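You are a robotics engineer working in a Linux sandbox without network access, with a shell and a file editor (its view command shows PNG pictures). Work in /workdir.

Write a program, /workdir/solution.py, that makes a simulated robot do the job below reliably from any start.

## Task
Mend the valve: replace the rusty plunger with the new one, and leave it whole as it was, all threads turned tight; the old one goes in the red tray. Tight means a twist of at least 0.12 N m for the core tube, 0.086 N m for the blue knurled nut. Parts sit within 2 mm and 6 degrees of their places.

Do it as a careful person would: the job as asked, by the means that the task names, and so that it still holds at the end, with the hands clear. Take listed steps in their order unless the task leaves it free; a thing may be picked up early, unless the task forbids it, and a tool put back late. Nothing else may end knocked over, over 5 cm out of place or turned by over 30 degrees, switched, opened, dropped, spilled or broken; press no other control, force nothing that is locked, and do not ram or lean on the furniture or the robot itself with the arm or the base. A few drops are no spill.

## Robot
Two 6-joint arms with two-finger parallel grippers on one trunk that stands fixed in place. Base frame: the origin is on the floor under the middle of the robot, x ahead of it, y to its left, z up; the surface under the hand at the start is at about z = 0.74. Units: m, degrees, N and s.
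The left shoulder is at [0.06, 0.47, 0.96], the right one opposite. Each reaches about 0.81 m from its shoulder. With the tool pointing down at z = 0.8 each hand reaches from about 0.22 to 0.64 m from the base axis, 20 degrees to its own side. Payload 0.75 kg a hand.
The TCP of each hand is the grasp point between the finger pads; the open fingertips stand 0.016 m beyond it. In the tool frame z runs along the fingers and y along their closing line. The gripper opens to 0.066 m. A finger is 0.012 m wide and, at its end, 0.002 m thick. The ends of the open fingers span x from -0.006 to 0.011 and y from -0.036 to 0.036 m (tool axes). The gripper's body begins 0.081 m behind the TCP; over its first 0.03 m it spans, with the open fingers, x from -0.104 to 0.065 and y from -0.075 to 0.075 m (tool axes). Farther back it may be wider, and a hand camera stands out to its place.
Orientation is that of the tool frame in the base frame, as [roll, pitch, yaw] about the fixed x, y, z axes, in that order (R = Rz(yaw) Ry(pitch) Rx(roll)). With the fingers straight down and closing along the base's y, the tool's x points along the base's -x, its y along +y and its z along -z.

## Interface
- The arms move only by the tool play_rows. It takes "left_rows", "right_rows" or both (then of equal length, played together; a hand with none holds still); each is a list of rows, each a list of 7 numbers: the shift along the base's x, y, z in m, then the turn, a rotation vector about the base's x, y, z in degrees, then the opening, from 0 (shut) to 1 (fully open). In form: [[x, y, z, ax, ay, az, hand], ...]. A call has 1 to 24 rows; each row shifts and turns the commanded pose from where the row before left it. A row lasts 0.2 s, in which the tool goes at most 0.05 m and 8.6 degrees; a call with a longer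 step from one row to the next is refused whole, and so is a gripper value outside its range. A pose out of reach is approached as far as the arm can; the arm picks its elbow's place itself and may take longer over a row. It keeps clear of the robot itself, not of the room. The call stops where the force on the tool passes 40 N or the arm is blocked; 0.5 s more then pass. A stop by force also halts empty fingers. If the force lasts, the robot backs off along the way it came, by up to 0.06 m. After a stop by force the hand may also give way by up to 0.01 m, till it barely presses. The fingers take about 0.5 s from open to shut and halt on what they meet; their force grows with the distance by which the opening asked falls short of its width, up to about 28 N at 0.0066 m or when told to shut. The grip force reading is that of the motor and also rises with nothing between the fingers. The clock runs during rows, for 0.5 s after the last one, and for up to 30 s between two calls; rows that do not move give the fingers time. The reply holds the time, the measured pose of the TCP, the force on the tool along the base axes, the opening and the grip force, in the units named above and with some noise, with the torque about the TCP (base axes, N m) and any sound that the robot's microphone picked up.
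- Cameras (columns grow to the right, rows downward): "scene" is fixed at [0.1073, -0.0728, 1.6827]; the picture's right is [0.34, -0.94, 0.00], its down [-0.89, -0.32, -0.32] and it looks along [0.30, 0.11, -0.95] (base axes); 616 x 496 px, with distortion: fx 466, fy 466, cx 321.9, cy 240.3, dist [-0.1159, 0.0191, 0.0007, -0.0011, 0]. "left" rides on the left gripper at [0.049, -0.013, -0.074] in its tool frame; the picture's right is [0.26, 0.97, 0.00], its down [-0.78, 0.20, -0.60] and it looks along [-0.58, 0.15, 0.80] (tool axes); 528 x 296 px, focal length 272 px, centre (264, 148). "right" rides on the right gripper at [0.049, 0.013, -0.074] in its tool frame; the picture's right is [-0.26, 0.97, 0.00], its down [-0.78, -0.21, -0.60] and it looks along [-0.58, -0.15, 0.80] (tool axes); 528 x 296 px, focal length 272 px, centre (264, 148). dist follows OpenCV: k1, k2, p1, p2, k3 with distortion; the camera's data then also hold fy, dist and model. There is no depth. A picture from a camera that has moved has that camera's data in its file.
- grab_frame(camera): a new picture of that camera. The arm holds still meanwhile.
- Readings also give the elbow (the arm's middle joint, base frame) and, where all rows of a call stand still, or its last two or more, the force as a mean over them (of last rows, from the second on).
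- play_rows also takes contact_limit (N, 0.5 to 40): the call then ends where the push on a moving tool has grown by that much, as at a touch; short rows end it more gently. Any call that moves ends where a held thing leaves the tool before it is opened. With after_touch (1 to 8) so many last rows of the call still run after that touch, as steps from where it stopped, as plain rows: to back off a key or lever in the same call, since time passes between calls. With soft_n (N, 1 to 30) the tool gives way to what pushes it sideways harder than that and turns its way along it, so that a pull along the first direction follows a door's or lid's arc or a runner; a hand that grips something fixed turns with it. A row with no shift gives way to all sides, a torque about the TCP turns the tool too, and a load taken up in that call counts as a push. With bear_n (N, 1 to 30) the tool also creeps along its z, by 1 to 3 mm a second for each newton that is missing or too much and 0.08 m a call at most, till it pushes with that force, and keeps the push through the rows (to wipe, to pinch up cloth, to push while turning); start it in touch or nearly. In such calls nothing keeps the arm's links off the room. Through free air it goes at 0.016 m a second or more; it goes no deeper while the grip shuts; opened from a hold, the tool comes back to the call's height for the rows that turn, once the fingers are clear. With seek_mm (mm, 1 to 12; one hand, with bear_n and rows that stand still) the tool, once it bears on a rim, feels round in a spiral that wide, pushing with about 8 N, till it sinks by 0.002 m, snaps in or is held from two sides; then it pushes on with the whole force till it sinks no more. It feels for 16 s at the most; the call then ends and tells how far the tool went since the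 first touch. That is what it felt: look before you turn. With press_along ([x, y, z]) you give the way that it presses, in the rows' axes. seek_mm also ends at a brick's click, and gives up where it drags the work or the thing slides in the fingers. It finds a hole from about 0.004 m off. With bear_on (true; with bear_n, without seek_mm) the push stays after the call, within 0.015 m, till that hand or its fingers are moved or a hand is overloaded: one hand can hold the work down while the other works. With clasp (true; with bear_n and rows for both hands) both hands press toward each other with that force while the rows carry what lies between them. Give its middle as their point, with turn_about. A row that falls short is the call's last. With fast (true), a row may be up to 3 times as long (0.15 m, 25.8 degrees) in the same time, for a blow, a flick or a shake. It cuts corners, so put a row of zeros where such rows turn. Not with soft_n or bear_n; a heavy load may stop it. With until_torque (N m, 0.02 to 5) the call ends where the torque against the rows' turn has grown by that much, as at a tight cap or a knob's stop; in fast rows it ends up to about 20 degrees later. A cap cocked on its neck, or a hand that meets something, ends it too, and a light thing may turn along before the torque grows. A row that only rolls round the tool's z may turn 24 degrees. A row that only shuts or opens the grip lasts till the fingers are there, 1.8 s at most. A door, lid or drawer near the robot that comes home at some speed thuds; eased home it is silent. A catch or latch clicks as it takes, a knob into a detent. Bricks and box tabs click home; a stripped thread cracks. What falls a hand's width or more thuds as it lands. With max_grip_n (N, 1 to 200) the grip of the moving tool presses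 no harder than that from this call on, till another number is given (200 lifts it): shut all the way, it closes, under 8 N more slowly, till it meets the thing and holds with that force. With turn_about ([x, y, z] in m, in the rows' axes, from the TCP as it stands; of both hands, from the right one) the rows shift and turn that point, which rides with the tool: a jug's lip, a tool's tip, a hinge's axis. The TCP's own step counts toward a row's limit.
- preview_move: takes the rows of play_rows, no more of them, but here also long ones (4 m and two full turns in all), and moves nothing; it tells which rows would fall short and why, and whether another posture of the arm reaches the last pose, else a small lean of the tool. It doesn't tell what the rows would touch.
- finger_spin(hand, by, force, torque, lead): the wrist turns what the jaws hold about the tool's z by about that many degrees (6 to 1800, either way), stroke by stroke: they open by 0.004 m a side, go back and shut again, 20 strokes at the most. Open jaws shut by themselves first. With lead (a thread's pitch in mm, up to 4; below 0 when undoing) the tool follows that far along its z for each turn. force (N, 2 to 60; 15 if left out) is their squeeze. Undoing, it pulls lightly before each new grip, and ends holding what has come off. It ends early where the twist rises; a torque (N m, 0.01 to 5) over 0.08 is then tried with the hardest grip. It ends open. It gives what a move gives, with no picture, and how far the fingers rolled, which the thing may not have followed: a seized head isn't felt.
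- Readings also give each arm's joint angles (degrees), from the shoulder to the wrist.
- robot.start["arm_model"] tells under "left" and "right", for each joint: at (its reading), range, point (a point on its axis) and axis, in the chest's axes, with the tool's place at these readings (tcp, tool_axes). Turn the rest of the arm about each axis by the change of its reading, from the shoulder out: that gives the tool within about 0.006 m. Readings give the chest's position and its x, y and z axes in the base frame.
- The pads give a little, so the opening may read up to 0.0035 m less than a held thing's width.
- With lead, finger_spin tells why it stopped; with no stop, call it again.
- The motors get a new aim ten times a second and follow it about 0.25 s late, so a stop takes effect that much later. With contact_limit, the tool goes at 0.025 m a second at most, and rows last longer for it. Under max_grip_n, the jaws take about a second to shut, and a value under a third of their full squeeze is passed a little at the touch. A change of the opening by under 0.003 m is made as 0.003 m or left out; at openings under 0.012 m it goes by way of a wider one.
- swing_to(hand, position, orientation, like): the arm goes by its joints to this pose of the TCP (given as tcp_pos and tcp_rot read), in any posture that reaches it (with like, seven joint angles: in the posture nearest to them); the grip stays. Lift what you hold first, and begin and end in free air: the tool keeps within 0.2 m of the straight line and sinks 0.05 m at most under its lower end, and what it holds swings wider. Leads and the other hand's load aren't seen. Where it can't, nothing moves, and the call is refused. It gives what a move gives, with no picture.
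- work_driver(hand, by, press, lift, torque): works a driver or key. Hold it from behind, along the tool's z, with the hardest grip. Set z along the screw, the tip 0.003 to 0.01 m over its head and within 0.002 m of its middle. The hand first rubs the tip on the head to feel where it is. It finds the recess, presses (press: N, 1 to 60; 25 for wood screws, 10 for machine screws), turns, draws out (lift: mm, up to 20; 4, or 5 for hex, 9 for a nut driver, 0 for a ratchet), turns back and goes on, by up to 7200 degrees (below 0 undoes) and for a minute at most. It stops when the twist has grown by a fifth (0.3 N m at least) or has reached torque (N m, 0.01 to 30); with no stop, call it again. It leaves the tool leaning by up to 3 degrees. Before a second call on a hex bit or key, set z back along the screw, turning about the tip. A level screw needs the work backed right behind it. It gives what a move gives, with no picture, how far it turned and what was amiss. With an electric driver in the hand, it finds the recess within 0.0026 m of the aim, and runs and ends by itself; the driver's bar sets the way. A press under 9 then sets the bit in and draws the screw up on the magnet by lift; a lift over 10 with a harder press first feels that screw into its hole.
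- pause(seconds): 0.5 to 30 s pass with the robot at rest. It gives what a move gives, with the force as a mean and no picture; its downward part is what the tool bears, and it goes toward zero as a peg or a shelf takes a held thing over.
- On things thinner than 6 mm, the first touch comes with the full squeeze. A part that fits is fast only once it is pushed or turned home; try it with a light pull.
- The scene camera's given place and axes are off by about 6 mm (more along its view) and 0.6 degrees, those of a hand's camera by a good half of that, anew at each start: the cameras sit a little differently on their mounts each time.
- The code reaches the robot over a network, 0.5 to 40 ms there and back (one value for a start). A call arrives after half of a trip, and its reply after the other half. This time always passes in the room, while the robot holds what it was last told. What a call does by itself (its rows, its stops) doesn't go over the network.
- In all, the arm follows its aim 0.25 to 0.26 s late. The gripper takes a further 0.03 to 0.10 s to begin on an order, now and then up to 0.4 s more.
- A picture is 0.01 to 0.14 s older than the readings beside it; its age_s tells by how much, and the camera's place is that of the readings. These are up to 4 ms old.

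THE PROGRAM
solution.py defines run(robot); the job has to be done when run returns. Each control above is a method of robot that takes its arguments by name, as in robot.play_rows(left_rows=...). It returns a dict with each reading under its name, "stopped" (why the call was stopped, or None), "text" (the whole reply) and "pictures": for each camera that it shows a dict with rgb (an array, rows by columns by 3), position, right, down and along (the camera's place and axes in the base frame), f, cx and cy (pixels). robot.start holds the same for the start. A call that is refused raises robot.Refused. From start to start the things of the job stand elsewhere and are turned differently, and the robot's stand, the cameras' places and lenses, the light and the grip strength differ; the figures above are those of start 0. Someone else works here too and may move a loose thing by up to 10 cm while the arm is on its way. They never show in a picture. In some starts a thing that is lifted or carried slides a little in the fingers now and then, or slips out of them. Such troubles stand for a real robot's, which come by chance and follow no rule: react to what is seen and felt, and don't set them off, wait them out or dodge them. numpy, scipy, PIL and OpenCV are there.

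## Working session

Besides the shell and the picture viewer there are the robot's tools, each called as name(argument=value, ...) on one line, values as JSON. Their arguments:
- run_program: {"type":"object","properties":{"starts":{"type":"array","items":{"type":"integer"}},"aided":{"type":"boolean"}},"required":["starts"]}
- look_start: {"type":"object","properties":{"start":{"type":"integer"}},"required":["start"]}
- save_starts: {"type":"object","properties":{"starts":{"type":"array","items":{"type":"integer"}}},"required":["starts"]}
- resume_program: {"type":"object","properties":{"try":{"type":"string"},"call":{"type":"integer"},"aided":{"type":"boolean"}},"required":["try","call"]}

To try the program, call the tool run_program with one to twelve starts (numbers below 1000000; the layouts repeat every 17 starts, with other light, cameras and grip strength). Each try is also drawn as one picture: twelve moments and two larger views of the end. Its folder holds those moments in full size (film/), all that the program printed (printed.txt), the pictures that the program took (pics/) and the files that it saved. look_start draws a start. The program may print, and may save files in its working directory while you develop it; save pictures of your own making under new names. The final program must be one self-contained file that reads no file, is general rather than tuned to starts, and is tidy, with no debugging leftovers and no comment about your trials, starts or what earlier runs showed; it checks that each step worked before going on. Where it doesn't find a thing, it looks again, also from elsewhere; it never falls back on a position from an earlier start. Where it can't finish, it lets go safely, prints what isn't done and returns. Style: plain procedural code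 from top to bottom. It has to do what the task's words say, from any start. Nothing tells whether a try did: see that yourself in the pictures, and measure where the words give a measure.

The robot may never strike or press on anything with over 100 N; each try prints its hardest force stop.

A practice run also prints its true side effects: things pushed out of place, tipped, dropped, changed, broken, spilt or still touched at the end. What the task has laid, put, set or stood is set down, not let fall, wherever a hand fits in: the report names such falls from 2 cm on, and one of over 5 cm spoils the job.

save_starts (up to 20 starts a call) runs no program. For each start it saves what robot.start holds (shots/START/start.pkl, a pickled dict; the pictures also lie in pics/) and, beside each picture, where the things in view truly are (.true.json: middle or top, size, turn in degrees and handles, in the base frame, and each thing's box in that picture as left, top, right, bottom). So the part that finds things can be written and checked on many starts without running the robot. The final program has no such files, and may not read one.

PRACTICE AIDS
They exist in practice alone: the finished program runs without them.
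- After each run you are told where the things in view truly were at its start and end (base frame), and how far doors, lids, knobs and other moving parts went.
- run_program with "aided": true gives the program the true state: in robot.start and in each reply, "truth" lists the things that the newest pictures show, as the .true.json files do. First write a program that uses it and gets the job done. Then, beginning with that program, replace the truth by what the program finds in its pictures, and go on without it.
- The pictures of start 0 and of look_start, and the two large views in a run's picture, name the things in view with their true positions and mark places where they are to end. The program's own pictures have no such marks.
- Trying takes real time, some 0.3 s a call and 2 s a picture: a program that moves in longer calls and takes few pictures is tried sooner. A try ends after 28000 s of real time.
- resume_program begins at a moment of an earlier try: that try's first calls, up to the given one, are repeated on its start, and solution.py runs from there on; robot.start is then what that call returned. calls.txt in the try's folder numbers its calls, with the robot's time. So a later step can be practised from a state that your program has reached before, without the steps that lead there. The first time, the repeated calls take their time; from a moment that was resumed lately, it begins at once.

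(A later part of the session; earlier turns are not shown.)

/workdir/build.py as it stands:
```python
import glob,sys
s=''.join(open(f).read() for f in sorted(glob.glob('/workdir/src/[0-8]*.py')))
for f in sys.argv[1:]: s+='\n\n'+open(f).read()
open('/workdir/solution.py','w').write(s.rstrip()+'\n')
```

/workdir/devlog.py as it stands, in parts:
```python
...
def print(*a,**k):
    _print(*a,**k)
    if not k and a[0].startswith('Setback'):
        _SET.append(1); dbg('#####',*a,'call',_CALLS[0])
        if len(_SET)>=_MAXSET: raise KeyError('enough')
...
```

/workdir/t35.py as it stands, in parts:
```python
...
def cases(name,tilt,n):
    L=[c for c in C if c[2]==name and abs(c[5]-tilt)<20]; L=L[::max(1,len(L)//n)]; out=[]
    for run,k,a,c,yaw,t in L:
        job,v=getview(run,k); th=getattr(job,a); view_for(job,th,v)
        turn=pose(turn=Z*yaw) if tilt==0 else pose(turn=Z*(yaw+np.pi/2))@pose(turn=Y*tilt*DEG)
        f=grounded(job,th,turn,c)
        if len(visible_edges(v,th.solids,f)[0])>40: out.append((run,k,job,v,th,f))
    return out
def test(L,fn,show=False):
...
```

```bash
cd /workdir && cat src/50_finding.py
```

```text
# ---------------------------------------------------------------- finding things

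ON_FLOOR = [4 * MM, 4 * MM, 0.6 * MM, 0.3 * DEG, 0.3 * DEG, 12 * DEG]
IN_VALVE = [0.4 * MM, 0.4 * MM, 1.5 * MM, 0.5 * DEG, 0.5 * DEG, 5 * DEG]


def unexplained(job, view):
    """The pixels that show neither the table, the valve's plate, the tray nor anything known; and the known ones."""
    colour = colours(view)
    red, blue, _ = np.moveaxis(colour[..., :3] - job.table_colour, 2, 0)
    known = silhouette(view, [solid for solid in view.blockers if not solid.backdrop], 3)
    known |= silhouette(view, view.fingers, 6)
    backdrops = silhouette(view, [solid for solid in view.blockers if solid.backdrop]).astype(np.uint8)
    known |= cv2.morphologyEx(backdrops, cv2.MORPH_GRADIENT, np.ones((7, 7))) > 0
    plain = table_like(job, colour) & (abs(colour[..., 3]) < 0.11)
    plain = np.where(backdrops, (red > 0.3) & (blue > -0.25 * red), plain)
    plain = np.where(silhouette(view, moved(PLATE, job.valve)), blue > 0.1, plain)
    return ~plain & ~known, known


def coloured_like(job, thing, view):
    return thing.colour(*np.moveaxis(colours(view)[..., :3] - job.table_colour, 2, 0))


def grounded(job, thing, turn, point):
    """The pose in which a thing, turned so, rests with its middle over a point."""
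    floor = table(job) if thing.seat is None else floor_under(job, point)
    return shifted(turn, np.r_[(point - middle(thing, turn))[:2], floor - place(turn, thing.corners)[:, 2].min()])


def attitudes(thing):
    """For each way in which a thing can rest, its poses with all headings that look different."""
    rests = [pose(turn=rest * DEG) for rest in thing.rests]
    periods = [max(thing.period, 0.1) if abs(rest[2, 2]) > 0.9 else 2 * np.pi for rest in rests]
    return [[pose(turn=Z * yaw) @ rest for yaw in np.arange(0, period, 15 * DEG)]
            for rest, period in zip(rests, periods)]


def either_way(thing, frame):
    """The pose and, if the thing lies, the pose with its ends the other way round."""
    turned = pose(middle(thing, frame), Z * np.pi) @ pose(-middle(thing, frame)) @ frame
    return [frame] if abs(frame[2, 2]) > 0.9 else [frame, turned]


def stands_out(job, thing, frame, views, masks):
    """How well a thing's outline at a pose is filled with its colour and set off from what is round it (up to 1)."""
    solids, sums = moved(thing.solids, frame), np.zeros(4)
    for view, (odd, known) in zip(views, masks):
        inside = silhouette(view, solids) & ~known
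        ring = silhouette(view, solids, 9) & ~silhouette(view, solids, 4) & ~known
        sums += [(odd & coloured_like(job, thing, view))[inside].sum(), inside.sum(), odd[ring].sum(), ring.sum()]
    return sums[0] / (sums[1] + 60) - sums[2] / (sums[3] + 1)


def leads(job, thing, views):
    """Poses at which the views seem to show a thing, the likeliest first."""
    views = [view_for(job, thing, view) for view in views]
    masks = [unexplained(job, view) for view in views]
    size = np.ptp(thing.corners, axis=0)
    near_table, results = spread_from(~job.bare) < max(size) / 2 + 0.015, []
    for view, (odd, _) in zip(views, masks):
        for area, pixel in patches(odd & coloured_like(job, thing, view), 7):
            point = on_plane(view, pixel, table(job) + min(size) / 2)
            scale = view.focal / np.linalg.norm(point - view.camera[:3, 3])
            share = area / scale ** 2 / np.prod(np.sort(size)[1:])
            if not (0.08 < share < 2.2 and scale > 600 and at_cells(job, near_table, point)):
                continue
            for turns in attitudes(thing):
                guesses = [grounded(job, thing, turn, point) for turn in turns]
                frame = match(view, thing.solids, guesses, int((max(size) / 3 + 0.01) * scale), ON_FLOOR).pose
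                centre = middle(thing, frame)
                height = middle(thing, grounded(job, thing, frame, centre))[2]
                frame = shifted(frame, on_plane(view, project(view, centre), height) - centre)
                found = max((fit(views, thing.solids, guess, ON_FLOOR, 3) for guess in either_way(thing, frame)),
                            key=lambda found: found.score)
                found.merit = found.score * stands_out(job, thing, found.pose, views, masks)
                if distance_to(standing_about(job, thing), middle(thing, found.pose)) > 3 * MM:
                    results.append(found)
    distinct = []
    for found in sorted(results, key=lambda found: -found.merit):
        if all(np.linalg.norm(middle(thing, found.pose) - middle(thing, other.pose)) > 0.03 for other in distinct):
            distinct.append(found)
    return distinct


def seen_at(job, thing, view, frame, reach):
    """The pose of a thing if the view shows it within some pixels of where it is expected, else None."""
    found = match(view_for(job, thing, view), thing.solids, [frame], reach, ON_FLOOR)
    found.merit = found.score * stands_out(job, thing, found.pose, [view], [unexplained(job, view)])
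    return found.pose if convincing(found) else None


def convincing(found):
    return found.score > 0.33 and found.merit > 0.1


def examine(job, thing, point):
    """Look closely at a point from several sides. Gives whether the thing is there."""
    views = [view_from(job, tool) for tool in viewpoints(job, point, 0.19, 3)]
    for found in leads(job, thing, views)[:1]:
        if convincing(found):
            thing.pose = thing.last_seen = found.pose
            return True
    return False


def recognise(job, thing, views):
    """Follow up the likeliest leads of some views. Gives whether the thing was found."""
    return any(lead.merit > 0.06 and examine(job, thing, middle(thing, lead.pose))
               for lead in leads(job, thing, views)[:2])


def hunt(job, thing):
    """Search for a thing where it was last seen, then round the valve, then farther out. Gives whether it was found."""
    centre = job.valve[:3, 3]
    ring = [centre + level(angle) * 0.22 for angle in np.arange(0, 360, 60) * DEG]
    places = [] if thing.last_seen is None else [np.r_[thing.last_seen[:2, 3], table(job)]]
    return any(recognise(job, thing, [view_from(job, tool) for tool in viewpoints(job, point, 0.3, 4)])
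               for point in places + [centre] + [point for point in ring if at_cells(job, job.bare, point)])


def valve_model(job):
    """The valve with the coil and nut if they are on it, without the coil's connector."""
    return BODY + [stacked(part.solids, seat_of(part, pose()))[0] for part in (job.coil, job.nut)
                   if part.seated and not (part.thread and part.thread.out > 0.5 * MM)]


def valve_view(job, view):
    """The view, with all that may hide the valve as its blockers."""
    blockers = view_for(job, None, view).blockers
    view.blockers = view.fingers + blockers[len(view.fingers) + len(BODY):]
    return view


def valve_in(job, view):
    """The valve's pose as this view shows it, which takes out what is left of the arm's errors hereabouts."""
    found = fit([valve_view(job, view)], valve_model(job), job.valve, [1.5 * MM] * 2 + [0.4 * MM] + [0.15 * DEG] * 3)
    return found.pose if found.score > 0.4 else job.valve


def match_seated(job, part, view, valve):
    """Fit a part at its seat, turned any way, and note how it is turned. Gives whether it is there."""
    seat = seat_of(part, valve)
    guesses = [seat @ pose(turn=Z * spin) for spin in np.arange(0, max(part.period, 0.1), 6 * DEG)]
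    found = match(view_for(job, part, view), part.solids, guesses, 1, IN_VALVE)
    there = found.score > 0.42 and np.linalg.norm(found.pose[:3, 3] - seat[:3, 3]) < 3 * MM
    if there:
        part.spin = heading((inverse(valve @ part.seat) @ found.pose)[:3, 0])
    return there


def in_valve(job, part):
    """Look whether a part sits in the valve."""
    for tool in viewpoints(job, middle(part, seat_of(part, job.valve)), 0.16, 2, part):
        view = view_from(job, tool)
        if match_seated(job, part, view, valve_in(job, view)):
            return True
    return False


def lose(thing, frame):
    thing.pose, thing.seated, thing.fitted, thing.last_seen = None, False, False, frame


def confirm(job, part):
    if not in_valve(job, part):
        lose(part, seat_of(part, job.valve))
        raise Setback(f"the {part.name} isn't in its place")


def locate(job, thing):
    """Find a thing whose place isn't known. A part that was last seen over the valve may have dropped back in."""
    if whereabouts(job, thing) is None:
        over_valve = thing.last_seen is not None and within(job.valve, thing.last_seen[:3, 3], [25, 25])
        if thing.seat is not None and over_valve and in_valve(job, thing):
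            thing.seated = True
        elif not hunt(job, thing):
            if thing is job.spring and job.tube.pose is not None:  # it may have come up inside the core tube
                thing.last_seen = job.tube.pose
                shift(job, job.tube)
            raise Setback(f"the {thing.name} is nowhere to be seen")


# ---------------------------------------------------------------- the first look round

def spot_valve(job, view):
    """The best fit of the valve to the brass-coloured patches of a view, or None."""
    red, blue, light = np.moveaxis(colours(view)[..., :3], 2, 0)
    fits = []
    for _, pixel in patches((red - blue > 0.35) & (red < 0.4) & (blue < -0.2) & (light > np.log(60)), 7)[:4]:
        there = on_plane(view, pixel, TABLE + 0.04) - Z * 0.04
        guesses = [pose(there, Z * yaw) for yaw in np.arange(0, 180, 10) * DEG]
        fits.append(match(view, valve_model(job), guesses, 22, [0.02] * 3 + [0.08] * 3))
    return max((found for found in fits if found.count > 100), key=lambda found: found.score, default=None)


def study_valve(job, guess):
    """Look at the valve from all round, and calibrate the arm on it. Gives the views, or None if it isn't there."""
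    arm, views, sightings = job.arm, [], []
    job.valve = pose([*guess[:2, 3], TABLE], Z * heading(guess[:3, 0]))
    for yaw, distance in ((0, 0.33), (0, 0.25), (60, 0.21), (110, 0.2), (-55, 0.19), (-105, 0.2), (5, 0.17)):
        centre = job.valve[:3, 3] + Z * 0.06
        views.append(view_from(job, eyeing(arm, centre, outward(job, centre) + yaw * DEG, distance)))
        guesses = [job.valve @ pose(turn=Z * turn * DEG) for turn in (-4, 0, 4)]
        found = match(views[-1], valve_model(job), guesses, 40, [0.01] * 3 + [0.06] * 3, False)
        if found.score > 0.46 and found.count > 150:
            sightings.append(sighting(views[-1], found))
            job.valve = calibrate(arm, sightings, job.valve)
        elif len(views) - len(sightings) > min(len(sightings), 2):
            return None
    return [placed(arm, view) for view in views]


def find_valve(job):
    """Scan the table from high up till the valve is found. Gives views of it."""
    arm = job.arm
    for bearing, radius in ((-45, 0.36), (-20, 0.36), (-70, 0.36), (-35, 0.28), (-55, 0.45), (5, 0.33)):
        move(arm, pointing([*(arm.points[1] + level(bearing * DEG) * radius)[:2], TABLE + 0.32], bearing * DEG))
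        view = look(arm)
        if arm.fingers_mount is None:
            find_mount(arm, view)
        found = spot_valve(job, view)
        if arm.fingers_mount is not None and found is not None and found.score > 0.42:
            views = study_valve(job, found.pose)
            if views is not None:
                return views
    raise Setback("the valve is nowhere to be seen")


def survey(job):
    """Find the valve, the way its coil faces, the free table and the things on it."""
    views = find_valve(job)
    seats = [pose(job.coil.seat[:3, 3], Z * quarter * np.pi / 2) for quarter in range(4)]
    views = [view_for(job, job.coil, view) for view in views]
    job.coil.seat = max(seats, key=lambda seat: fit(views, COIL, job.valve @ seat, [0.5 * MM] * 3 + [DEG] * 3).score)
    centre = job.valve[:3, 3] + Z * 0.22
    views += [view_from(job, in_reach(job.arm, pointing(centre, outward(job, centre) + yaw)))
              for yaw in np.arange(-150, 151, 60) * DEG]
    map_table(job, views)
    for thing in (job.tray, job.holder):
        for found in leads(job, thing, views)[:1]:
            if found.merit > 0.25:
                thing.pose = thing.last_seen = found.pose
    map_table(job, views)
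    locate(job, job.tray)
    if not recognise(job, job.new, views):
        locate(job, job.new)
    map_table(job, views)
```

```bash
cd /workdir && cat src/60_handling.py
```

```text
# ---------------------------------------------------------------- taking and placing

PAD = np.array([3.6, 0, 12.5]) * MM  # the middle of the finger pads near their ends, in the tool's frame
LEANS = [0, 10, -10, 20, -20, 30, -30, 38, -38, 45, -45, 50, -50]  # in degrees
SLIGHT_LEANS = [0, 6, -6]  # enough to help a stretched arm
TIPPING_LEANS = [side * lean for lean in (45, 40, 50, 55, 135, 130, 140, 125) for side in (1, -1)]
WOUND = 160 * DEG  # the last joint's angle at either end of a turning stroke


def holding(part, lean):
    """A part's pose in the tool when the fingers take it with a lean against its axis."""
    pad = PAD * [0, 1, 1] if part.thread and not lean else PAD  # a part that is to be turned goes on the tool's axis
    return pose(pad, Y * (np.pi + lean)) @ pose(-Z * (part.tip + 3.5 * MM + 2.5 * MM * abs(np.sin(lean))))


def jaws_for(width):
    return min(width * 1.25 + 9 * MM, FULL_OPENING)


def all_round(point, turn=np.eye(3)):
    """Poses at a point with every heading."""
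    return [pose(point, Z * yaw) @ pose(turn=turn) for yaw in np.arange(0, 360, 15) * DEG]


def resting(job, part, spot, turn):
    return [grounded(job, part, frame, spot) for frame in all_round(spot, turn)]


def plain_leans(frame):
    """The leans with which a part is taken from above and set down again as it is."""
    tilt = np.degrees(np.arccos(frame[2, 2].clip(-1, 1)))
    return LEANS if upright(frame) else [side * (tilt + lean) for lean in LEANS[:5] for side in (1, -1)]


def sides(job, part, frame):
    """The turns of a part in the hand that bring sides of it between the fingers which they can get at."""
    spins = [pose(turn=Z * spin * DEG) for spin in range(0, 360, 15 if upright(frame) and part is not job.coil else 180)]
    if abs(frame[2, 1]) > 0.9:  # it lies on one of its usual sides, so it is taken by its ends
        centre = pose(Z * part.height / 2)
        return [spin @ centre @ pose(turn=np.array([Y, Z, X])) @ inverse(centre) for spin in spins]
    return spins


def best_place(job, part, hold, frames, wrist=0.0, later=()):
    """Of the poses at which a part may be put, the one that best suits its hold and one of some later ones.

    Gives its cost and the pose.
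    """
    points = hand_points(jaws_for(part.width))

    def cost(frame, hold):
        tool = frame @ inverse(hold)
        too_deep = np.clip(table(job) + 2 * MM - place(tool, points)[:, 2].min(), 0, 5 * MM)
        return awkwardness(job, shifted(tool, Z * too_deep), points, part, wrist)

    costs = [max(cost(frame, hold), min((cost(frame, other) for other in later), default=0)) for frame in frames]
    return min(costs), frames[np.argmin(costs)]


def best_hold(job, part, goals, leans, wrist=0.0):
    """The hold that suits both where a part is and where it is to go: its cost and the hold."""
    frame, points, best = whereabouts(job, part), hand_points(jaws_for(part.width)), (np.inf, None)
    others = standing_about(job, part)

    def cost_of_taking(hold):
        tool = frame @ inverse(hold)
        eye = (shifted(tool, Z * 0.03) @ job.arm.mount)[:3, 3]
        unseen = hidden(place(frame, Z * part.height * np.c_[[0.5, 0.75, 1]]), eye, others, 0).mean()
        return awkwardness(job, tool, points, part) + 2 * unseen * (not part.seated)

    for lean in np.array(leans) * DEG:
        leaning = (0.6 + 2 * abs(np.sin(lean))) * (upright(frame) and lean != 0)
        if leaning < best[0] - 0.3:
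            holds = [holding(part, lean) @ side for side in sides(job, part, frame)]
            for cost, hold in sorted(((cost_of_taking(hold), hold) for hold in holds), key=lambda pair: pair[0])[:2]:
                if cost + leaning < best[0]:
                    cost += leaning + best_place(job, part, hold, goals, wrist)[0]
                    best = (cost, hold) if cost < best[0] else best
    return best


def sighted(job, thing, view, reach):
    """The pose in a view of a thing that is to be taken or filled."""
    if thing.seated:
        return seat_of(thing, valve_in(job, view))
    frame = seen_at(job, thing, view, thing.pose, reach)
    if frame is None:
        lose(thing, thing.pose)
        raise Setback(f"the {thing.name} is not where it was")
    thing.pose = thing.last_seen = frame
    return frame


def shut_on(job, part, width):
    """Shut the jaws, and give whether they hold something of a width."""
    set_jaws(job.arm, 0, max_grip_n=part.squeeze)
    set_jaws(job.arm, 0)
    return width - 3.2 * MM < job.arm.opening < width + 1.5 * MM


def lift(job, part, hold, start):
    """Draw a part that the fingers have taken with a hold straight up from where the hand was at the start."""
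    arm, seated = job.arm, part.seated
    lose(part, arm.tool @ hold)
    job.held, job.hold = part, shifted(hold, -Y * middle(part, hold)[1])
    if part.thread:
        part.thread.out = part.thread.length
    if seated:
        draw_up(arm, start, hold[:3, 3], part.entry + 4 * MM)
    else:
        move(arm, shifted(arm.tool, Z * 12 * MM), speed=6 * MM)


def grasp(job, part, hold):
    """Shut the fingers on a part, looking at it on the way down. Gives the hold as it has turned out."""
    arm, frame = job.arm, whereabouts(job, part)
    if not part.seated:
        over = vantage(job, aloft(job, frame @ inverse(hold)), middle(part, frame), part)
        frame = sighted(job, part, view_from(job, over), 15)
    travel(job, aloft(job, frame @ inverse(hold)))
    set_jaws(arm, jaws_for(part.width))
    move(arm, above(job, frame @ inverse(hold), place(frame, part.corners)[:, 2].max() + 10 * MM), still=2)
    frame = sighted(job, part, look(arm), 8)
    tool = above(job, frame @ inverse(hold), place(frame, part.corners)[:, 2].min() + 1.5 * MM)
    tool = in_reach(arm, tool, PAD, FULL_REACH)
    if lower(arm, tool, PAD) > 4 * MM:
        lose(part, frame)
        raise Setback(f"the fingers met something on their way down to the {part.name}")
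    settle(arm, tool, PAD, within=0.8 * MM, height=1.8 * MM, tries=4)
    if not shut_on(job, part, part.width):
        lose(part, frame)
        raise Setback(f"the fingers missed the {part.name}")
    actual = inverse(arm.tool) @ frame
    hold = nudged(hold, step_between(hold, actual) * np.eye(6)[4])  # the pads square the part, but for its lean
    return shifted(hold, middle(part, actual) - middle(part, hold))


def take(job, part, hold):
    hold = grasp(job, part, hold)
    lift(job, part, hold, job.arm.tool)


def check_hold(job, view):
    """Find how the held part sits in the fingers now: it may have slid or swivelled between the pads."""
    part, spread = job.held, [1.2 * MM, 0.3 * MM, 1.2 * MM, 0.2 * DEG, 1.0 * DEG, 0.1 * DEG]
    local = SimpleNamespace(**{**vars(view), "camera": job.arm.mount, "blockers": moved(fingers(view.opening), pose())})
    if part is job.spring:
        local.image, local.maps = filled_red(view.image), None
    down = -view.tool[2, :3]

    def merit(score, hold):
        change = step_between(job.hold, hold)
        slide = middle(part, hold) - middle(part, job.hold)
        return score - 0.3 * np.linalg.norm(change[3:]) - 5 * np.linalg.norm(slide) - 10 * np.linalg.norm(
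            np.cross(slide, down))

    swivelled = [pose(PAD + down * slide, Y * turn) @ pose(-PAD) @ job.hold
                 for turn in np.arange(-40, 41, 8) * DEG for slide in np.arange(-4, 17, 4) * MM]
    guesses = sorted(search(local, part.solids, swivelled, 6), key=lambda guess: -merit(*guess))[:4]
    fits = [fit([local], part.solids, shifted(guess, -Y * middle(part, guess)[1]), spread)
            for guess in [job.hold] + [guess for _, guess in guesses]]
    found = max(fits, key=lambda found: merit(found.score, found.pose))
    if found.score > 0.22:
        job.hold = found.pose
    return found.score > 0.22


def hover(job, frame):
    """Carry the held part to where the camera sees a pose that it is to have, and look how it is held. Gives the view."""
    view = view_from(job, vantage(job, aloft(job, frame @ inverse(job.hold)), middle(job.held, frame)))
    check_hold(job, view)
    return view


def release(job):
    """Open the fingers and take them up clear of the part."""
    arm = job.arm
    let_go(arm, jaws_for(arm.opening))
    job.held = None
    move(arm, shifted(arm.tool, Z * 0.02), speed=7 * MM)


def put_down(job, frame):
    """Lower the held part to a pose until it rests there, let go, and see that it has stayed."""
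    arm, part = job.arm, job.held
    tool = frame @ inverse(job.hold)
    travel(job, shifted(tool, Z * 0.028))
    gap = lower(arm, shifted(tool, -Z * 7 * MM), job.hold[:3, 3], careful=12 * MM, press=3.5)
    if gap > 15 * MM:
        raise Setback(f"the {part.name} met something on its way down")
    part.pose = grounded(job, part, arm.tool @ job.hold, middle(part, arm.tool @ job.hold))
    release(job)
    move(arm, above(job, arm.tool, place(part.pose, part.corners)[:, 2].max() + 10 * MM), still=2)
    sighted(job, part, look(arm), 8)


def is_clear(job, view, spot):
    """Whether a view shows bare table round a spot."""
    odd, _ = unexplained(job, view_for(job, None, view))
    disc = silhouette(view, moved([prism(polygon(56), 0, 1)], pose(spot)))
    return odd[disc].sum() < 0.08 * disc.sum()


def resting_turn(job):
    """The turn with which the held part can be set down: upright, or as near to that as its hold allows."""
    rests = [pose(turn=rest * DEG) for rest in job.held.rests]
    return min(rests, key=lambda rest: max((rest @ inverse(job.hold))[2, 2], -0.5))[:3, :3]


def park(job):
    """Set the held part down on a free spot so that it is handy to take again."""
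    part, turn, choices = job.held, resting_turn(job), []
    if upright(turn):
        later = [holding(part, 0) @ pose(turn=Z * np.arctan2(*job.hold[1, :2]))]
    else:
        lean = (135 if turn[2, 2] < -0.9 else 50) * DEG
        later = [holding(part, way * lean) @ side for way in (1, -1) for side in sides(job, part, turn)]
    for rank, spot in enumerate(free_spots(job)):
        cost, frame = best_place(job, part, job.hold, resting(job, part, spot, turn), later=later)
        choices.append((cost + 0.15 * rank, spot, frame))
    choices.sort(key=lambda choice: choice[0])
    clear = (frame for cost, spot, frame in choices if cost < 5 and is_clear(job, hover(job, frame), spot))
    put_down(job, next(clear, choices[0][2]))


def shift(job, part):
    """Move a part that is awkward to take to a free spot. One that isn't upright is tipped a step toward that.

    To tip it, the hand leans one way as it takes the part and the other way as it sets it down.
    """
    spot, cost = free_spots(job)[0], np.inf
    if part.pose[2, 2] < -0.9 and not part.period:
        part.pose = best_place(job, part, holding(part, 135 * DEG), all_round(part.pose[:3, 3], part.pose[:3, :3]))[1]
    if not upright(part.pose):
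        turn = part.rests[1] * DEG * (part.pose[2, 2] < -0.9 or abs(part.pose[2, 1]) > 0.9)
        cost, hold = best_hold(job, part, resting(job, part, spot, turn), TIPPING_LEANS)
    if cost > 5:
        hold = best_hold(job, part, resting(job, part, spot, part.pose[:3, :3]), plain_leans(part.pose))[1]
    take(job, part, hold)
    park(job)
    if not examine(job, part, middle(part, part.pose)):
        lose(part, part.pose)
        raise Setback(f"the {part.name} hasn't stayed where it was put")


def fetch(job, part, goals, leans, wrist=0.0):
    """Pick a part up with a hold that suits its goal, shifting it first where that needs it."""
    for shifts in range(5):
        if upright(whereabouts(job, part)):
            cost, hold = best_hold(job, part, goals, leans, wrist)
            tool = whereabouts(job, part) @ inverse(hold)
            handy = awkwardness(job, tool, hand_points(jaws_for(part.width)), part) < 2.2
            if part.seated or handy or shifts and cost < 6:
                return take(job, part, hold)
        shift(job, part)
    raise Setback(f"the {part.name} can't be taken the right way")


def seats_for(job, part):
    """The poses that a part may have in the valve."""
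    seat = job.valve @ part.seat
    return [seat] if part is job.coil else all_round(seat[:3, 3])


def askew(job):
    """Whether the held part has slid too far out of the hold that it was taken with to be fitted."""
    part, tilt = job.held, np.arccos(-job.hold[2, 2])
    if part.thread:
        return tilt > 5 * DEG or abs(middle(part, job.hold)[0]) > 2.5 * MM
    return tilt > 12 * DEG


def insert(job):
    """Lower the held part into the valve as far as it goes without turning."""
    arm, part = job.arm, job.held
    frame = best_place(job, part, job.hold, seats_for(job, part), WOUND if part.thread else 0)[1]
    seen = check_hold(job, view_from(job, aloft(job, frame @ inverse(job.hold))))
    for aside in [0 * X] + [level(angle) * 1.3 * MM for angle in np.array([0, 180, 90, 270]) * DEG]:
        over = shifted(frame @ inverse(job.hold), Z * (part.entry + 9 * MM))
        move(arm, in_reach(arm, over, reach=FULL_REACH), still=2)
        view = look(arm)
        if not (check_hold(job, view) or seen) or askew(job):
            raise Setback(f"the {part.name} has slid in the fingers")
        there = shifted(valve_in(job, view) @ inverse(job.valve) @ frame, aside)
        bottom = job.hold[:3, 3]
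        gap = lower(arm, in_reach(arm, there @ inverse(job.hold), bottom, FULL_REACH), bottom,
                    careful=part.entry + 2 * MM, guided=part.guided, press=5)
        if gap < part.slack:
            job.held, part.seated, part.spin = None, True, heading((inverse(job.valve @ part.seat) @ frame)[:3, 0])
            return
    raise Setback(f"the {part.name} doesn't go in")


def square_coil(job):
    """Turn the coil on the tube to face the way it did at first."""
    coil, seat = job.coil, job.valve @ job.coil.seat
    hold = grasp(job, coil, best_hold(job, coil, [seat], [0])[1])
    there = job.arm.tool @ hold @ pose(turn=-Z * coil.spin)
    settle(job.arm, there @ inverse(hold), within=2 * MM, height=2 * MM, tries=3)
    nudge(job.arm, job.arm.aim + wrist_swing(job.arm, there @ inverse(hold), PAD, sideways=False))
    release(job)
```

```bash
cd /workdir && cat src/70_threads.py src/80_job.py; cat devlog.py; cat t35.py; cat mkcases.py; cat dv.py
```

```text
# ---------------------------------------------------------------- threads

PITCH = 1.5 * MM


def turn_part(job, part, angle):
    """Turn a threaded part, out with a positive angle, while the hand follows the thread."""
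    rise = PITCH * angle / (2 * np.pi)
    part.thread.out += rise
    roll(job.arm, angle, rise)


def grip_thread(job, part, wrist):
    """Shut the jaws on a threaded part in the valve with the wrist wound to one end. Gives the part's pose."""
    arm, thread = job.arm, part.thread

    def grip_at(frame, yaw):
        return in_reach(arm, pointing(frame[:3, 3] + Z * (thread.tip + 16 * MM), yaw), reach=FULL_REACH)

    frame = seat_of(part, job.valve)
    tool = grip_at(frame, outward(job, frame[:3, 3]) + wrist)
    if np.linalg.norm(tool[:3, 3] - arm.tool[:3, 3]) > 5 * MM:
        travel(job, aloft(job, tool))
        set_jaws(arm, jaws_for(thread.width))
        lower(arm, tool)
    elif stretch(arm, tool) > REACH - 0.02:  # a stretched arm sways as its wrist rolls
        move(arm, shifted(tool, Z * 8 * MM))
    roll(arm, wrist - arm.joints[5])
    view = look(arm)
    valve, yaw = valve_in(job, view), heading(-arm.tool[:3, 0])
    if part.period:
        match_seated(job, part, view, valve)
        way = np.sign(wrist)
        yaw -= way * ((way * (yaw - heading(seat_of(part, valve)[:3, 1])) + 4 * DEG) % part.period - 4 * DEG)
    frame = seat_of(part, valve)
    settle(arm, grip_at(frame, yaw), within=0.7 * MM, tries=24)
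    if not shut_on(job, part, thread.width):
        raise Setback(f"the fingers didn't get a proper grip on the {part.name}")
    return frame


def comes_off(arm):
    """Pull lightly, and give whether what the hand holds rises with it, rather than sliding in the fingers."""
    nudge(arm, arm.joints + SAG)
    before = arm.tool
    move(arm, shifted(before, Z * 8 * MM), speed=4 * MM, free=False)
    risen = arm.tool[2, 3] - before[2, 3]
    return risen > 7.5 * MM or risen > 2.5 * MM and force(arm)[2] > -7


def unscrew(job, part):
    """Undo a threaded part stroke by stroke, and lift it off."""
    arm, thread = job.arm, part.thread
    for _ in range(int(thread.length / PITCH * 2) + 4):
        frame = grip_thread(job, part, -WOUND)
        hold = inverse(arm.tool) @ frame
        turn_part(job, part, WOUND - arm.joints[5])
        start = arm.tool
        if thread.out > thread.length - PITCH and comes_off(arm):
            return lift(job, part, hold, start)
        let_go(arm, jaws_for(thread.width))
    raise Setback(f"the {part.name} doesn't come off")


def stroke_in(job, part, nearly_tight):
    """Screw in for one stroke, by small steps near the seat. Gives how far it went till the twist was reached, or None."""
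    arm, thread = job.arm, part.thread
    first, centre, twists = arm.joints[5], arm.tool[:2, 3], [0, 0]
    while arm.joints[5] > 2 * DEG - WOUND and np.linalg.norm(arm.tool[:2, 3] - centre) < 5 * MM:
        far = thread.out > 1.3 * MM
        step = 2 * DEG if twists[-1] > 0.07 or nearly_tight else 55 * DEG if far else 7 * DEG
        turn_part(job, part, -min(step, arm.joints[5] + WOUND))
        reading = arm.reply[arm.hand + "_torque"][2]
        twists.append(reading - np.median(thread.idle))
        if far:
            thread.idle.append(reading)
        if min(twists[-2:]) > thread.twist or twists[-1] > thread.twist + 0.15:
            return first - arm.joints[5]
    return None


def tighten(job, part):
    """Screw a part in till a fresh grip meets the twist at once."""
    went = None
    for _ in range(int(part.thread.length / PITCH * 2) + 6):
        grip_thread(job, part, WOUND)
        went = stroke_in(job, part, went is not None)
        let_go(job.arm, jaws_for(part.thread.width))
        if went is not None and went < 15 * DEG:
            part.thread.out = 0.0
            return
    raise Setback(f"the {part.name} doesn't come tight")


def slacken(job, part):
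    grip_thread(job, part, -WOUND)
    turn_part(job, part, np.pi)
    let_go(job.arm, jaws_for(part.thread.width))


def start_thread(job, part):
    """Turn a part that has just been set on its thread, and try whether the thread has caught."""
    arm = job.arm
    part.thread.out, hold = part.thread.length, job.hold
    turn_part(job, part, -WOUND - arm.joints[5])
    start = arm.tool
    if comes_off(arm):
        lift(job, part, hold, start)
        raise Setback(f"the thread of the {part.name} didn't catch")
    let_go(arm, jaws_for(part.thread.width))
# ---------------------------------------------------------------- the job

def clear_away_right_arm(job):
    move(new_arm(job.arm.robot, "right"), pointing([0.3, -0.33, TABLE + 0.32], 0))


def strip(job):
    """Take off the nut, the coil, the core tube and the spring, and set them aside."""
    for part in (job.nut, job.coil, job.tube, job.spring):
        locate(job, part)
        if part.seated:
            if part.thread:
                unscrew(job, part)
            else:
                confirm(job, part)
                fetch(job, part, all_round(free_spots(job)[0]), SLIGHT_LEANS)
            park(job)


def discard(job):
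    """Set the rusty plunger down in the tray."""
    part, tray = job.old, job.tray

    def in_tray():
        return best_place(job, part, job.hold, resting(job, part, tray.pose[:3, 3], resting_turn(job)))[1]

    locate(job, tray)
    locate(job, part)
    while part.seated or not within(tray.pose, middle(part, part.pose), [44, 32]):
        frame = whereabouts(job, part)
        take(job, part, best_hold(job, part, resting(job, part, tray.pose[:3, 3], frame[:3, :3]), plain_leans(frame))[1])
        sighted(job, tray, hover(job, in_tray()), 15)
        put_down(job, in_tray())


def refit(job, part):
    """Put a part into the valve, tighten it if it has a thread, and see that it sits right."""
    if part.fitted:
        return
    locate(job, part)
    if not part.seated:
        entries = [shifted(seat, Z * part.entry) for seat in seats_for(job, part)]
        fetch(job, part, entries, [0] if part.thread else SLIGHT_LEANS, WOUND if part.thread else 0)
        insert(job)
        if part.thread:
            start_thread(job, part)
        else:
            release(job)
    if part.thread:
        tighten(job, part)
    confirm(job, part)
    part.fitted = True


def true_up_coil(job):
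    """See that the coil faces the way it did at first, and turn it back where it doesn't."""
    coil, nut = job.coil, job.nut
    for _ in range(4):
        confirm(job, coil)
        if abs(coil.spin) < (4.5 if nut.seated else 2.0) * DEG:
            return
        if nut.seated:
            nut.fitted = False
            slacken(job, nut)
        square_coil(job)
        if nut.seated:
            refit(job, nut)
    raise Setback("the coil doesn't stay square to the valve")


def rebuild(job):
    """Put in the new plunger, the spring, the core tube, the coil and the nut."""
    for part in (job.new, job.spring, job.tube, job.coil):
        refit(job, part)
    true_up_coil(job)
    refit(job, job.nut)
    true_up_coil(job)


def free_hand(job):
    """Leave the hand empty and up in the clear, with what it held set down."""
    arm, part = job.arm, job.held
    if part is not None:
        set_jaws(arm, 0)
        if arm.opening > part.width / 2:
            move(arm, aloft(job, arm.tool), speed=8 * MM)
            return park(job)
        lose(part, arm.tool @ job.hold)
        job.held = None
    if arm.grip == 0:
        let_go(arm, jaws_for(arm.opening))
    if job.valve is not None:
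        move(arm, aloft(job, arm.tool), speed=0.015)


def persevere(job, step, tries):
    """Do a step, taking it up again after each setback. Gives whether it was done."""
    for again in range(tries):
        try:
            if again:
                free_hand(job)
            step(job)
            return True
        except (Setback, job.arm.robot.Refused) as setback:
            print("Setback:", setback)
    return False


def withdraw(job):
    free_hand(job)
    move(job.arm, in_reach(job.arm, above(job, job.arm.tool, TABLE + 0.24)))


def run(robot):
    job = new_job(robot)
    steps = [("move the right arm aside", clear_away_right_arm, 1),
             ("find the valve, the tray and the new plunger", survey, 2),
             ("take the valve apart", strip, 10),
             ("put the rusty plunger in the tray", discard, 8),
             ("rebuild the valve with the new plunger", rebuild, 16)]
    while steps and persevere(job, *steps[0][1:]):
        steps.pop(0)
    persevere(job, withdraw, 3)
    print("Not done: " + "; ".join(words for words, _, _ in steps) if steps else "The valve is mended.")
import pickle as _pk, os as _os, functools as _ft
np.set_printoptions(suppress=True,precision=1,linewidth=200)
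_LOG=open('dev.txt','w'); _VIEWS=[]; _TRUTH={}; _DEPTH=[0]; _CALLS=[0]; _JOB=[None]; _STACK=[]
def dbg(*a): print('  '*_DEPTH[0]+' '.join(str(x) for x in a),file=_LOG,flush=True)
U6=np.array([1e3]*3+[57.3]*3)
def _job_state():
    job=_JOB[0]; d=dict(vars(job)); d['arm']={a:b for a,b in vars(job.arm).items() if a not in('robot','reply')}
    d['things']=[{a:b for a,b in vars(t).items() if a not in('colour','solids','corners')} for t in job.things]
    d['held']=job.held and job.held.name
    for k in 'nut coil tube spring old new tray holder cells bare into_clutter'.split(): d.pop(k,None)
    return d
def restore(job,d,maps=None):
    for k,v in d.items():
        if k=='arm': vars(job.arm).update(v)
        elif k=='things':
            for t,s in zip(job.things,v): vars(t).update(s)
        elif k=='held': job.held=next((t for t in job.things if t.name==v),None)
        else: setattr(job,k,v)
    if maps: vars(job).update(maps)
_look=look
def look(arm):
    v=_look(arm); _CALLS[0]+=1; d=dict(vars(v)); d['image']=cv2.imencode('.png',d['image'].astype(np.uint8))[1]; d['t']=arm.reply['t']; d['job']=_job_state(); d['stack']=list(_STACK); d['truth']=dict(_TRUTH)
    _os.makedirs('views',exist_ok=True); _pk.dump(d,open(f'views/{len(_VIEWS):03d}.pkl','wb')); dbg('look',len(_VIEWS),'call',_CALLS[0]); _VIEWS.append(1)
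    return v
_drive=drive
def drive(arm,aims,still=1,**o):
    try: return _drive(arm,aims,still,**o)
    finally:
        r=arm.reply; h=arm.hand
        dbg('. ',r['t'],arm.tool[:3,3]*1e3,'tilt',arm.tool[:2,2]*57.3,'q6 %.0f'%(arm.joints[5]/DEG),'F',r[h+'_contact_force'],'Tz',r[h+'_torque'][2],'op',r[h+'_opening'],r[h+'_grip_force'],r['stopped'] or '',extra(r))
_note=note
def note(arm,reply):
    if reply is not getattr(arm,'reply',None) and reply is not arm.robot.start: _CALLS[0]+=1
    _TRUTH.update({t['name']:t for t in reply.get('truth',[])}); return _note(arm,reply)
def extra(r):
    return ' / '.join(l for l in r['text'].split('\n') if not l.startswith(('t:','left_','right_','chest','left joints','right joints','stopped','truth')))[:200]
def _show(x):
    if isinstance(x,np.ndarray) and x.shape==(4,4): return '<%s z%s y%.0f>'%(x[:3,3]*1e3,(x[:3,2]*100).round().astype(int),heading(x[:3,0])/DEG)
    if isinstance(x,(float,np.floating)): return '%.4g'%x
    if isinstance(x,(bool,np.bool_,int,str)) or x is None: return str(x)
    if isinstance(x,tuple): return '('+', '.join(map(_show,x))+')'
    if hasattr(x,'name'): return x.name
    if hasattr(x,'score'): return 'fit %.2f m%.2f n%d %s'%(x.score,getattr(x,'merit',0),x.count,_show(x.pose))
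    if isinstance(x,list) and x and hasattr(x[0],'score'): return ' | '.join(map(_show,x[:3]))
    return ''
def _trace(name,quiet=False):
    f=globals()[name]
    def g(*a,**k):
        head=name+' '+' '.join(s for s in map(_show,a) if s)
        if not quiet: dbg('>',head,'call',_CALLS[0])
        _DEPTH[0]+=1; _STACK.append(name)
        try: r=f(*a,**k)
        except Setback as e: _DEPTH[0]-=1; _STACK.pop(); dbg('!',name,e); raise
        _DEPTH[0]-=1; _STACK.pop()
        if quiet: dbg('=',head,'->',_show(r))
        elif r is not None: dbg('<',name,_show(r))
        return r
    globals()[name]=g
for _n in 'survey strip discard rebuild free_hand study_valve hunt recognise examine in_valve take park put_down insert shift fetch grasp square_coil slacken refit true_up_coil unscrew tighten start_thread grip_thread stroke_in lower draw_up'.split(): _trace(_n)
for _n in 'spot_valve leads convincing best_hold comes_off shut_on is_clear settle'.split(): _trace(_n,True)
_fit=fit
def fit(*a,**k):
    r=_fit(*a,**k); _fit.last=r; return r
_check_hold=check_hold
def check_hold(job,view):
    h=job.hold; r=_check_hold(job,view); dbg('= hold',job.held.name,r,_show(job.hold),'chg',step_between(h,job.hold)*U6); return r
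_valve_in=valve_in
def valve_in(job,view):
    r=_valve_in(job,view); dbg('= valve %.2f n%d'%(_fit.last.score,_fit.last.count),step_between(job.valve,_fit.last.pose)*U6); return r
_new_job=new_job
def new_job(robot):
    _JOB[0]=_new_job(robot); return _JOB[0]
_map=map_table
def map_table(job,views):
    _map(job,views); _pk.dump(dict(cells=job.cells,bare=job.bare,into_clutter=job.into_clutter),open('maps.pkl','wb'))
_match=match
def match(*a,**k):
    r=_match(*a,**k)
    if _STACK and _STACK[-1] in('in_valve','grip_thread','study_valve'): dbg('= match',_show(r))
    return r
_SET=[]; _print=print; _MAXSET=6
def print(*a,**k):
    _print(*a,**k)
    if not k and a[0].startswith('Setback'):
        _SET.append(1); dbg('#####',*a,'call',_CALLS[0])
        if len(_SET)>=_MAXSET: raise KeyError('enough')
_run=run
def run(robot):
    try: _run(robot)
    except KeyError as e:
        if 'enough' not in str(e): raise
    _pk.dump(_TRUTH,open('truth.pkl','wb'))
import dv; from dv import *
import sys,collections
C=pickle.load(open('/tmp/cases.pkl','rb'))
def cases(name,tilt,n):
    L=[c for c in C if c[2]==name and abs(c[5]-tilt)<20]; L=L[::max(1,len(L)//n)]; out=[]
    for run,k,a,c,yaw,t in L:
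        job,v=getview(run,k); th=getattr(job,a); view_for(job,th,v)
        turn=pose(turn=Z*yaw) if tilt==0 else pose(turn=Z*(yaw+np.pi/2))@pose(turn=Y*tilt*DEG)
        f=grounded(job,th,turn,c)
        if len(visible_edges(v,th.solids,f)[0])>40: out.append((run,k,job,v,th,f))
    return out
def test(L,fn,show=False):
    rng=np.random.default_rng(0); E=[];T=[];S=[]
    for run,k,job,v,th,f in L:
        g=nudged(f,np.r_[rng.normal(0,2.5*MM,2),0,0,0,rng.normal(0,3*DEG)]); v.maps=None
        r=fn(job,th,v,g); e=np.linalg.norm((middle(th,r.pose)-middle(th,f))[:2])*1e3; E.append(e); S.append((r.score,r.merit))
        if show and (e>3.2 or not convincing(r)):
            t=draw(v,[(th.solids,r.pose)],scale=3,auto=(240,300),color=(255,0,0)); cv2.putText(t,'%s %d %.0f %.2f %.2f'%(run[-2:],k,e,r.score,r.merit),(5,20),0,.55,(0,0,0),2); T.append(t)
    E=np.array(E);S=np.array(S); print('n',len(E),'med %.1f'%np.median(E),'>3.2:',(E>3.2).sum(),'>5:',(E>5).sum(),'score',np.percentile(S[:,0],[0,10,50]),'merit',np.percentile(S[:,1],[0,10,50]))
    if T: tile(T[:24],8)
def old(job,th,v,g):
    r=match(v,th.solids,[g],15,ON_FLOOR); r.merit=r.score*stands_out(job,th,r.pose,[v],[unexplained(job,v)]); return r
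if __name__=='__main__':
    for name,tilt in (('new',0),('new',90),('tube',0),('spring',0),('old',0),('nut',0),('coil',0)):
        L=cases(name,tilt,70 if name=='new' else 30); print(name,tilt)
        for es in (14,9,6):
            dv.EDGE_STEP=es; test(L,old)
# cases: (run,k,name,true pose in my frame) for free-standing things seen in close views
from dv import *
NAMES={'new plunger':'new','rusty plunger':'old','core tube':'tube','black coil':'coil','blue knurled nut':'nut','plunger spring':'spring'}
out=[]
for run in runs('03[6-9]_*')+runs('04*'):
    try: job0,v0=getview(run,14)
    except Exception: continue
    t=v0.truth['core tube']; tv=pose([*t['centre'][:2],0.74],Z*t['yaw']*DEG)
    d=(heading(job0.valve[:3,0])-t['yaw']*DEG+np.pi/4)%(np.pi/2)-np.pi/4
    A=pose(job0.valve[:3,3],Z*d)@pose(-tv[:3,3])
    for k,job,v in allviews(run):
        if k<14 or not ({'grasp','put_down','examine'}&set(v.stack)) or job.held is not None: continue
        for n,a in NAMES.items():
            t=v.truth.get(n); th=getattr(job,a)
            if t is None or th.seated or t['foot_top_z'][0]>0.75: continue
            c=place(A,np.array(t['centre'])); p=project(v,c)
            if np.linalg.norm(c-v.tool[:3,3])<0.16 and in_picture(v,p,25) and np.linalg.norm(p-[264,130])<110:
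                out.append((run,k,a,c,t['yaw']*DEG+d,t['tilt']))
pickle.dump(out,open('/tmp/cases.pkl','wb'))
import collections; print(collections.Counter((c[2],round(c[5]/45)*45) for c in out))
import glob, pickle, sys, numpy as np, cv2
from PIL import Image
exec(compile(''.join(open(f).read() for f in sorted(glob.glob('/workdir/src/[0-8]*.py'))),'lib','exec'))
np.set_printoptions(suppress=True,precision=2,linewidth=200)
def draw(view,items,scale=3,crop=None,color=(255,255,0),auto=None):
    v=cv2.resize(np.clip(view.image,0,255).astype(np.uint8),None,fx=scale,fy=scale,interpolation=cv2.INTER_CUBIC); allp=[]
    for solids,frame in items:
        _,px,_=visible_edges(view,solids,frame,3); allp.append(px)
        for p in px: cv2.circle(v,(int((p[0]+.5)*scale),int((p[1]+.5)*scale)),1 if scale>2.5 else 0,color,-1)
    if auto:
        c=np.concatenate(allp); c=(c.min(0)+c.max(0))/2 if len(c) else np.array([264,148]); 
        v=np.pad(v,((auto[1],auto[1]),(auto[0],auto[0]),(0,0))); x=int(c[0]*scale+auto[0]/2); y=int(c[1]*scale+auto[1]/2); v=v[y:y+auto[1],x:x+auto[0]]
    if crop: v=v[int(crop[1]*scale):int(crop[3]*scale),int(crop[0]*scale):int(crop[2]*scale)]
    return np.ascontiguousarray(v[::-1,::-1])
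def tile(T,cols=3,out='/workdir/v/a.png'):
    T=list(T)
    while len(T)%cols: T.append(np.zeros_like(T[0]))
    Image.fromarray(np.vstack([np.hstack(T[i:i+cols]) for i in range(0,len(T),cols)])).save(out)
def tune(make,params,cases,steps=(1,0.5,0.25,0.12),refit=None,keys=None):
    """coordinate search on shape params; cases: list of [view,frame]"""
    def score(p):
        S=make(**p); t=0;n=0
        for view,frame in cases:
            _,px,nn=visible_edges(view,S,frame)
            if len(px)<2: continue
            o,s=edge_peaks(view,px,nn,3); t+=((s*np.exp(-0.5*(o/1.0)**2)).max(1)-0.35).sum(); n+=len(px)
        return t
    p=dict(params); best=score(p)
    for st in steps:
        for k in (keys or p):
            for sg in (1,-1):
                while True:
                    q=dict(p); q[k]+=sg*st; s=score(q)
                    if s>best: best,p=s,q
                    else: break
        if refit: refit(make(**p)); best=score(p)
    return {k:round(v,2) for k,v in p.items()}
def lv(run,k):
    d=pickle.load(open(f'/workdir/runs/{run}/views/{k:03d}.pkl','rb')); d['image']=d['image'].astype(np.float32); return SimpleNamespace(**d)
U6=np.array([1e3]*3+[57.3]*3)
def runs(pat): return sorted(glob.glob(f'/workdir/runs/{pat}'))
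def load(run):
    d,k=pickle.load(open(f'{run}/a.pkl','rb')); arm=SimpleNamespace(**d); V=[]
    for f in sorted(glob.glob(f'{run}/views/*.pkl')):
        x=pickle.load(open(f,'rb')); x['image']=x['image'].astype(np.float32); x['maps']=None; V.append(SimpleNamespace(**x))
    return arm,V,k
def replace(arm,v):
    v.tool=true_tool(arm,v.joints,v.read,arm.errors); v.camera=v.tool@arm.mount; v.blockers=moved(fingers(v.opening),v.tool); return v
exec(compile(''.join(open('/workdir/devlog.py').read().split('def restore')[1].split('_look=look')[0].join(['def restore',''])),'dl','exec'))
def getview(run,k):
    run=run if run.startswith('/') else runs(run+'*')[0]
    d=pickle.load(open(f'{run}/views/{k:03d}.pkl','rb')); d['image']=cv2.imdecode(d['image'],1).astype(np.float32); d['maps']=d['colours']=None
    global new_arm; keep=new_arm; new_arm=lambda r,h:SimpleNamespace(); job=new_job(None); new_arm=keep
    import os
    restore(job,d.pop('job'),pickle.load(open(f'{run}/maps.pkl','rb')) if os.path.exists(f'{run}/maps.pkl') else None)
    return job,placed(job.arm,SimpleNamespace(**d))
def allviews(run):
    run=run if run.startswith('/') else runs(run+'*')[0]
    for k in range(len(glob.glob(f'{run}/views/*.pkl'))): yield (k,*getview(run,k))
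def localview(job,v): return SimpleNamespace(**{**vars(v),'camera':job.arm.mount,'blockers':moved(fingers(v.opening),pose())})
```

```bash
cd /workdir && python build.py && ls /tmp/cases.pkl; cat > t39.py <<'E'
from t35 import *
import time
for name,tilt in (('new',0),('new',90)):
    L=cases(name,tilt,70); print(name,tilt); t=time.time()
    test(L,old,True); print(time.time()-t)
    import shutil; shutil.copy('v/a.png',f'v/b{tilt}.png')
E
python t39.py
```

```text
/tmp/cases.pkl
new 0
n 87 med 0.8 >3.2: 5 >5: 5 score [0.23 0.48 0.61] merit [0.08 0.21 0.28]
9.440680503845215
new 90
n 71 med 2.2 >3.2: 17 >5: 14 score [0.27 0.33 0.44] merit [-0.02  0.14  0.34]
7.886403799057007
```

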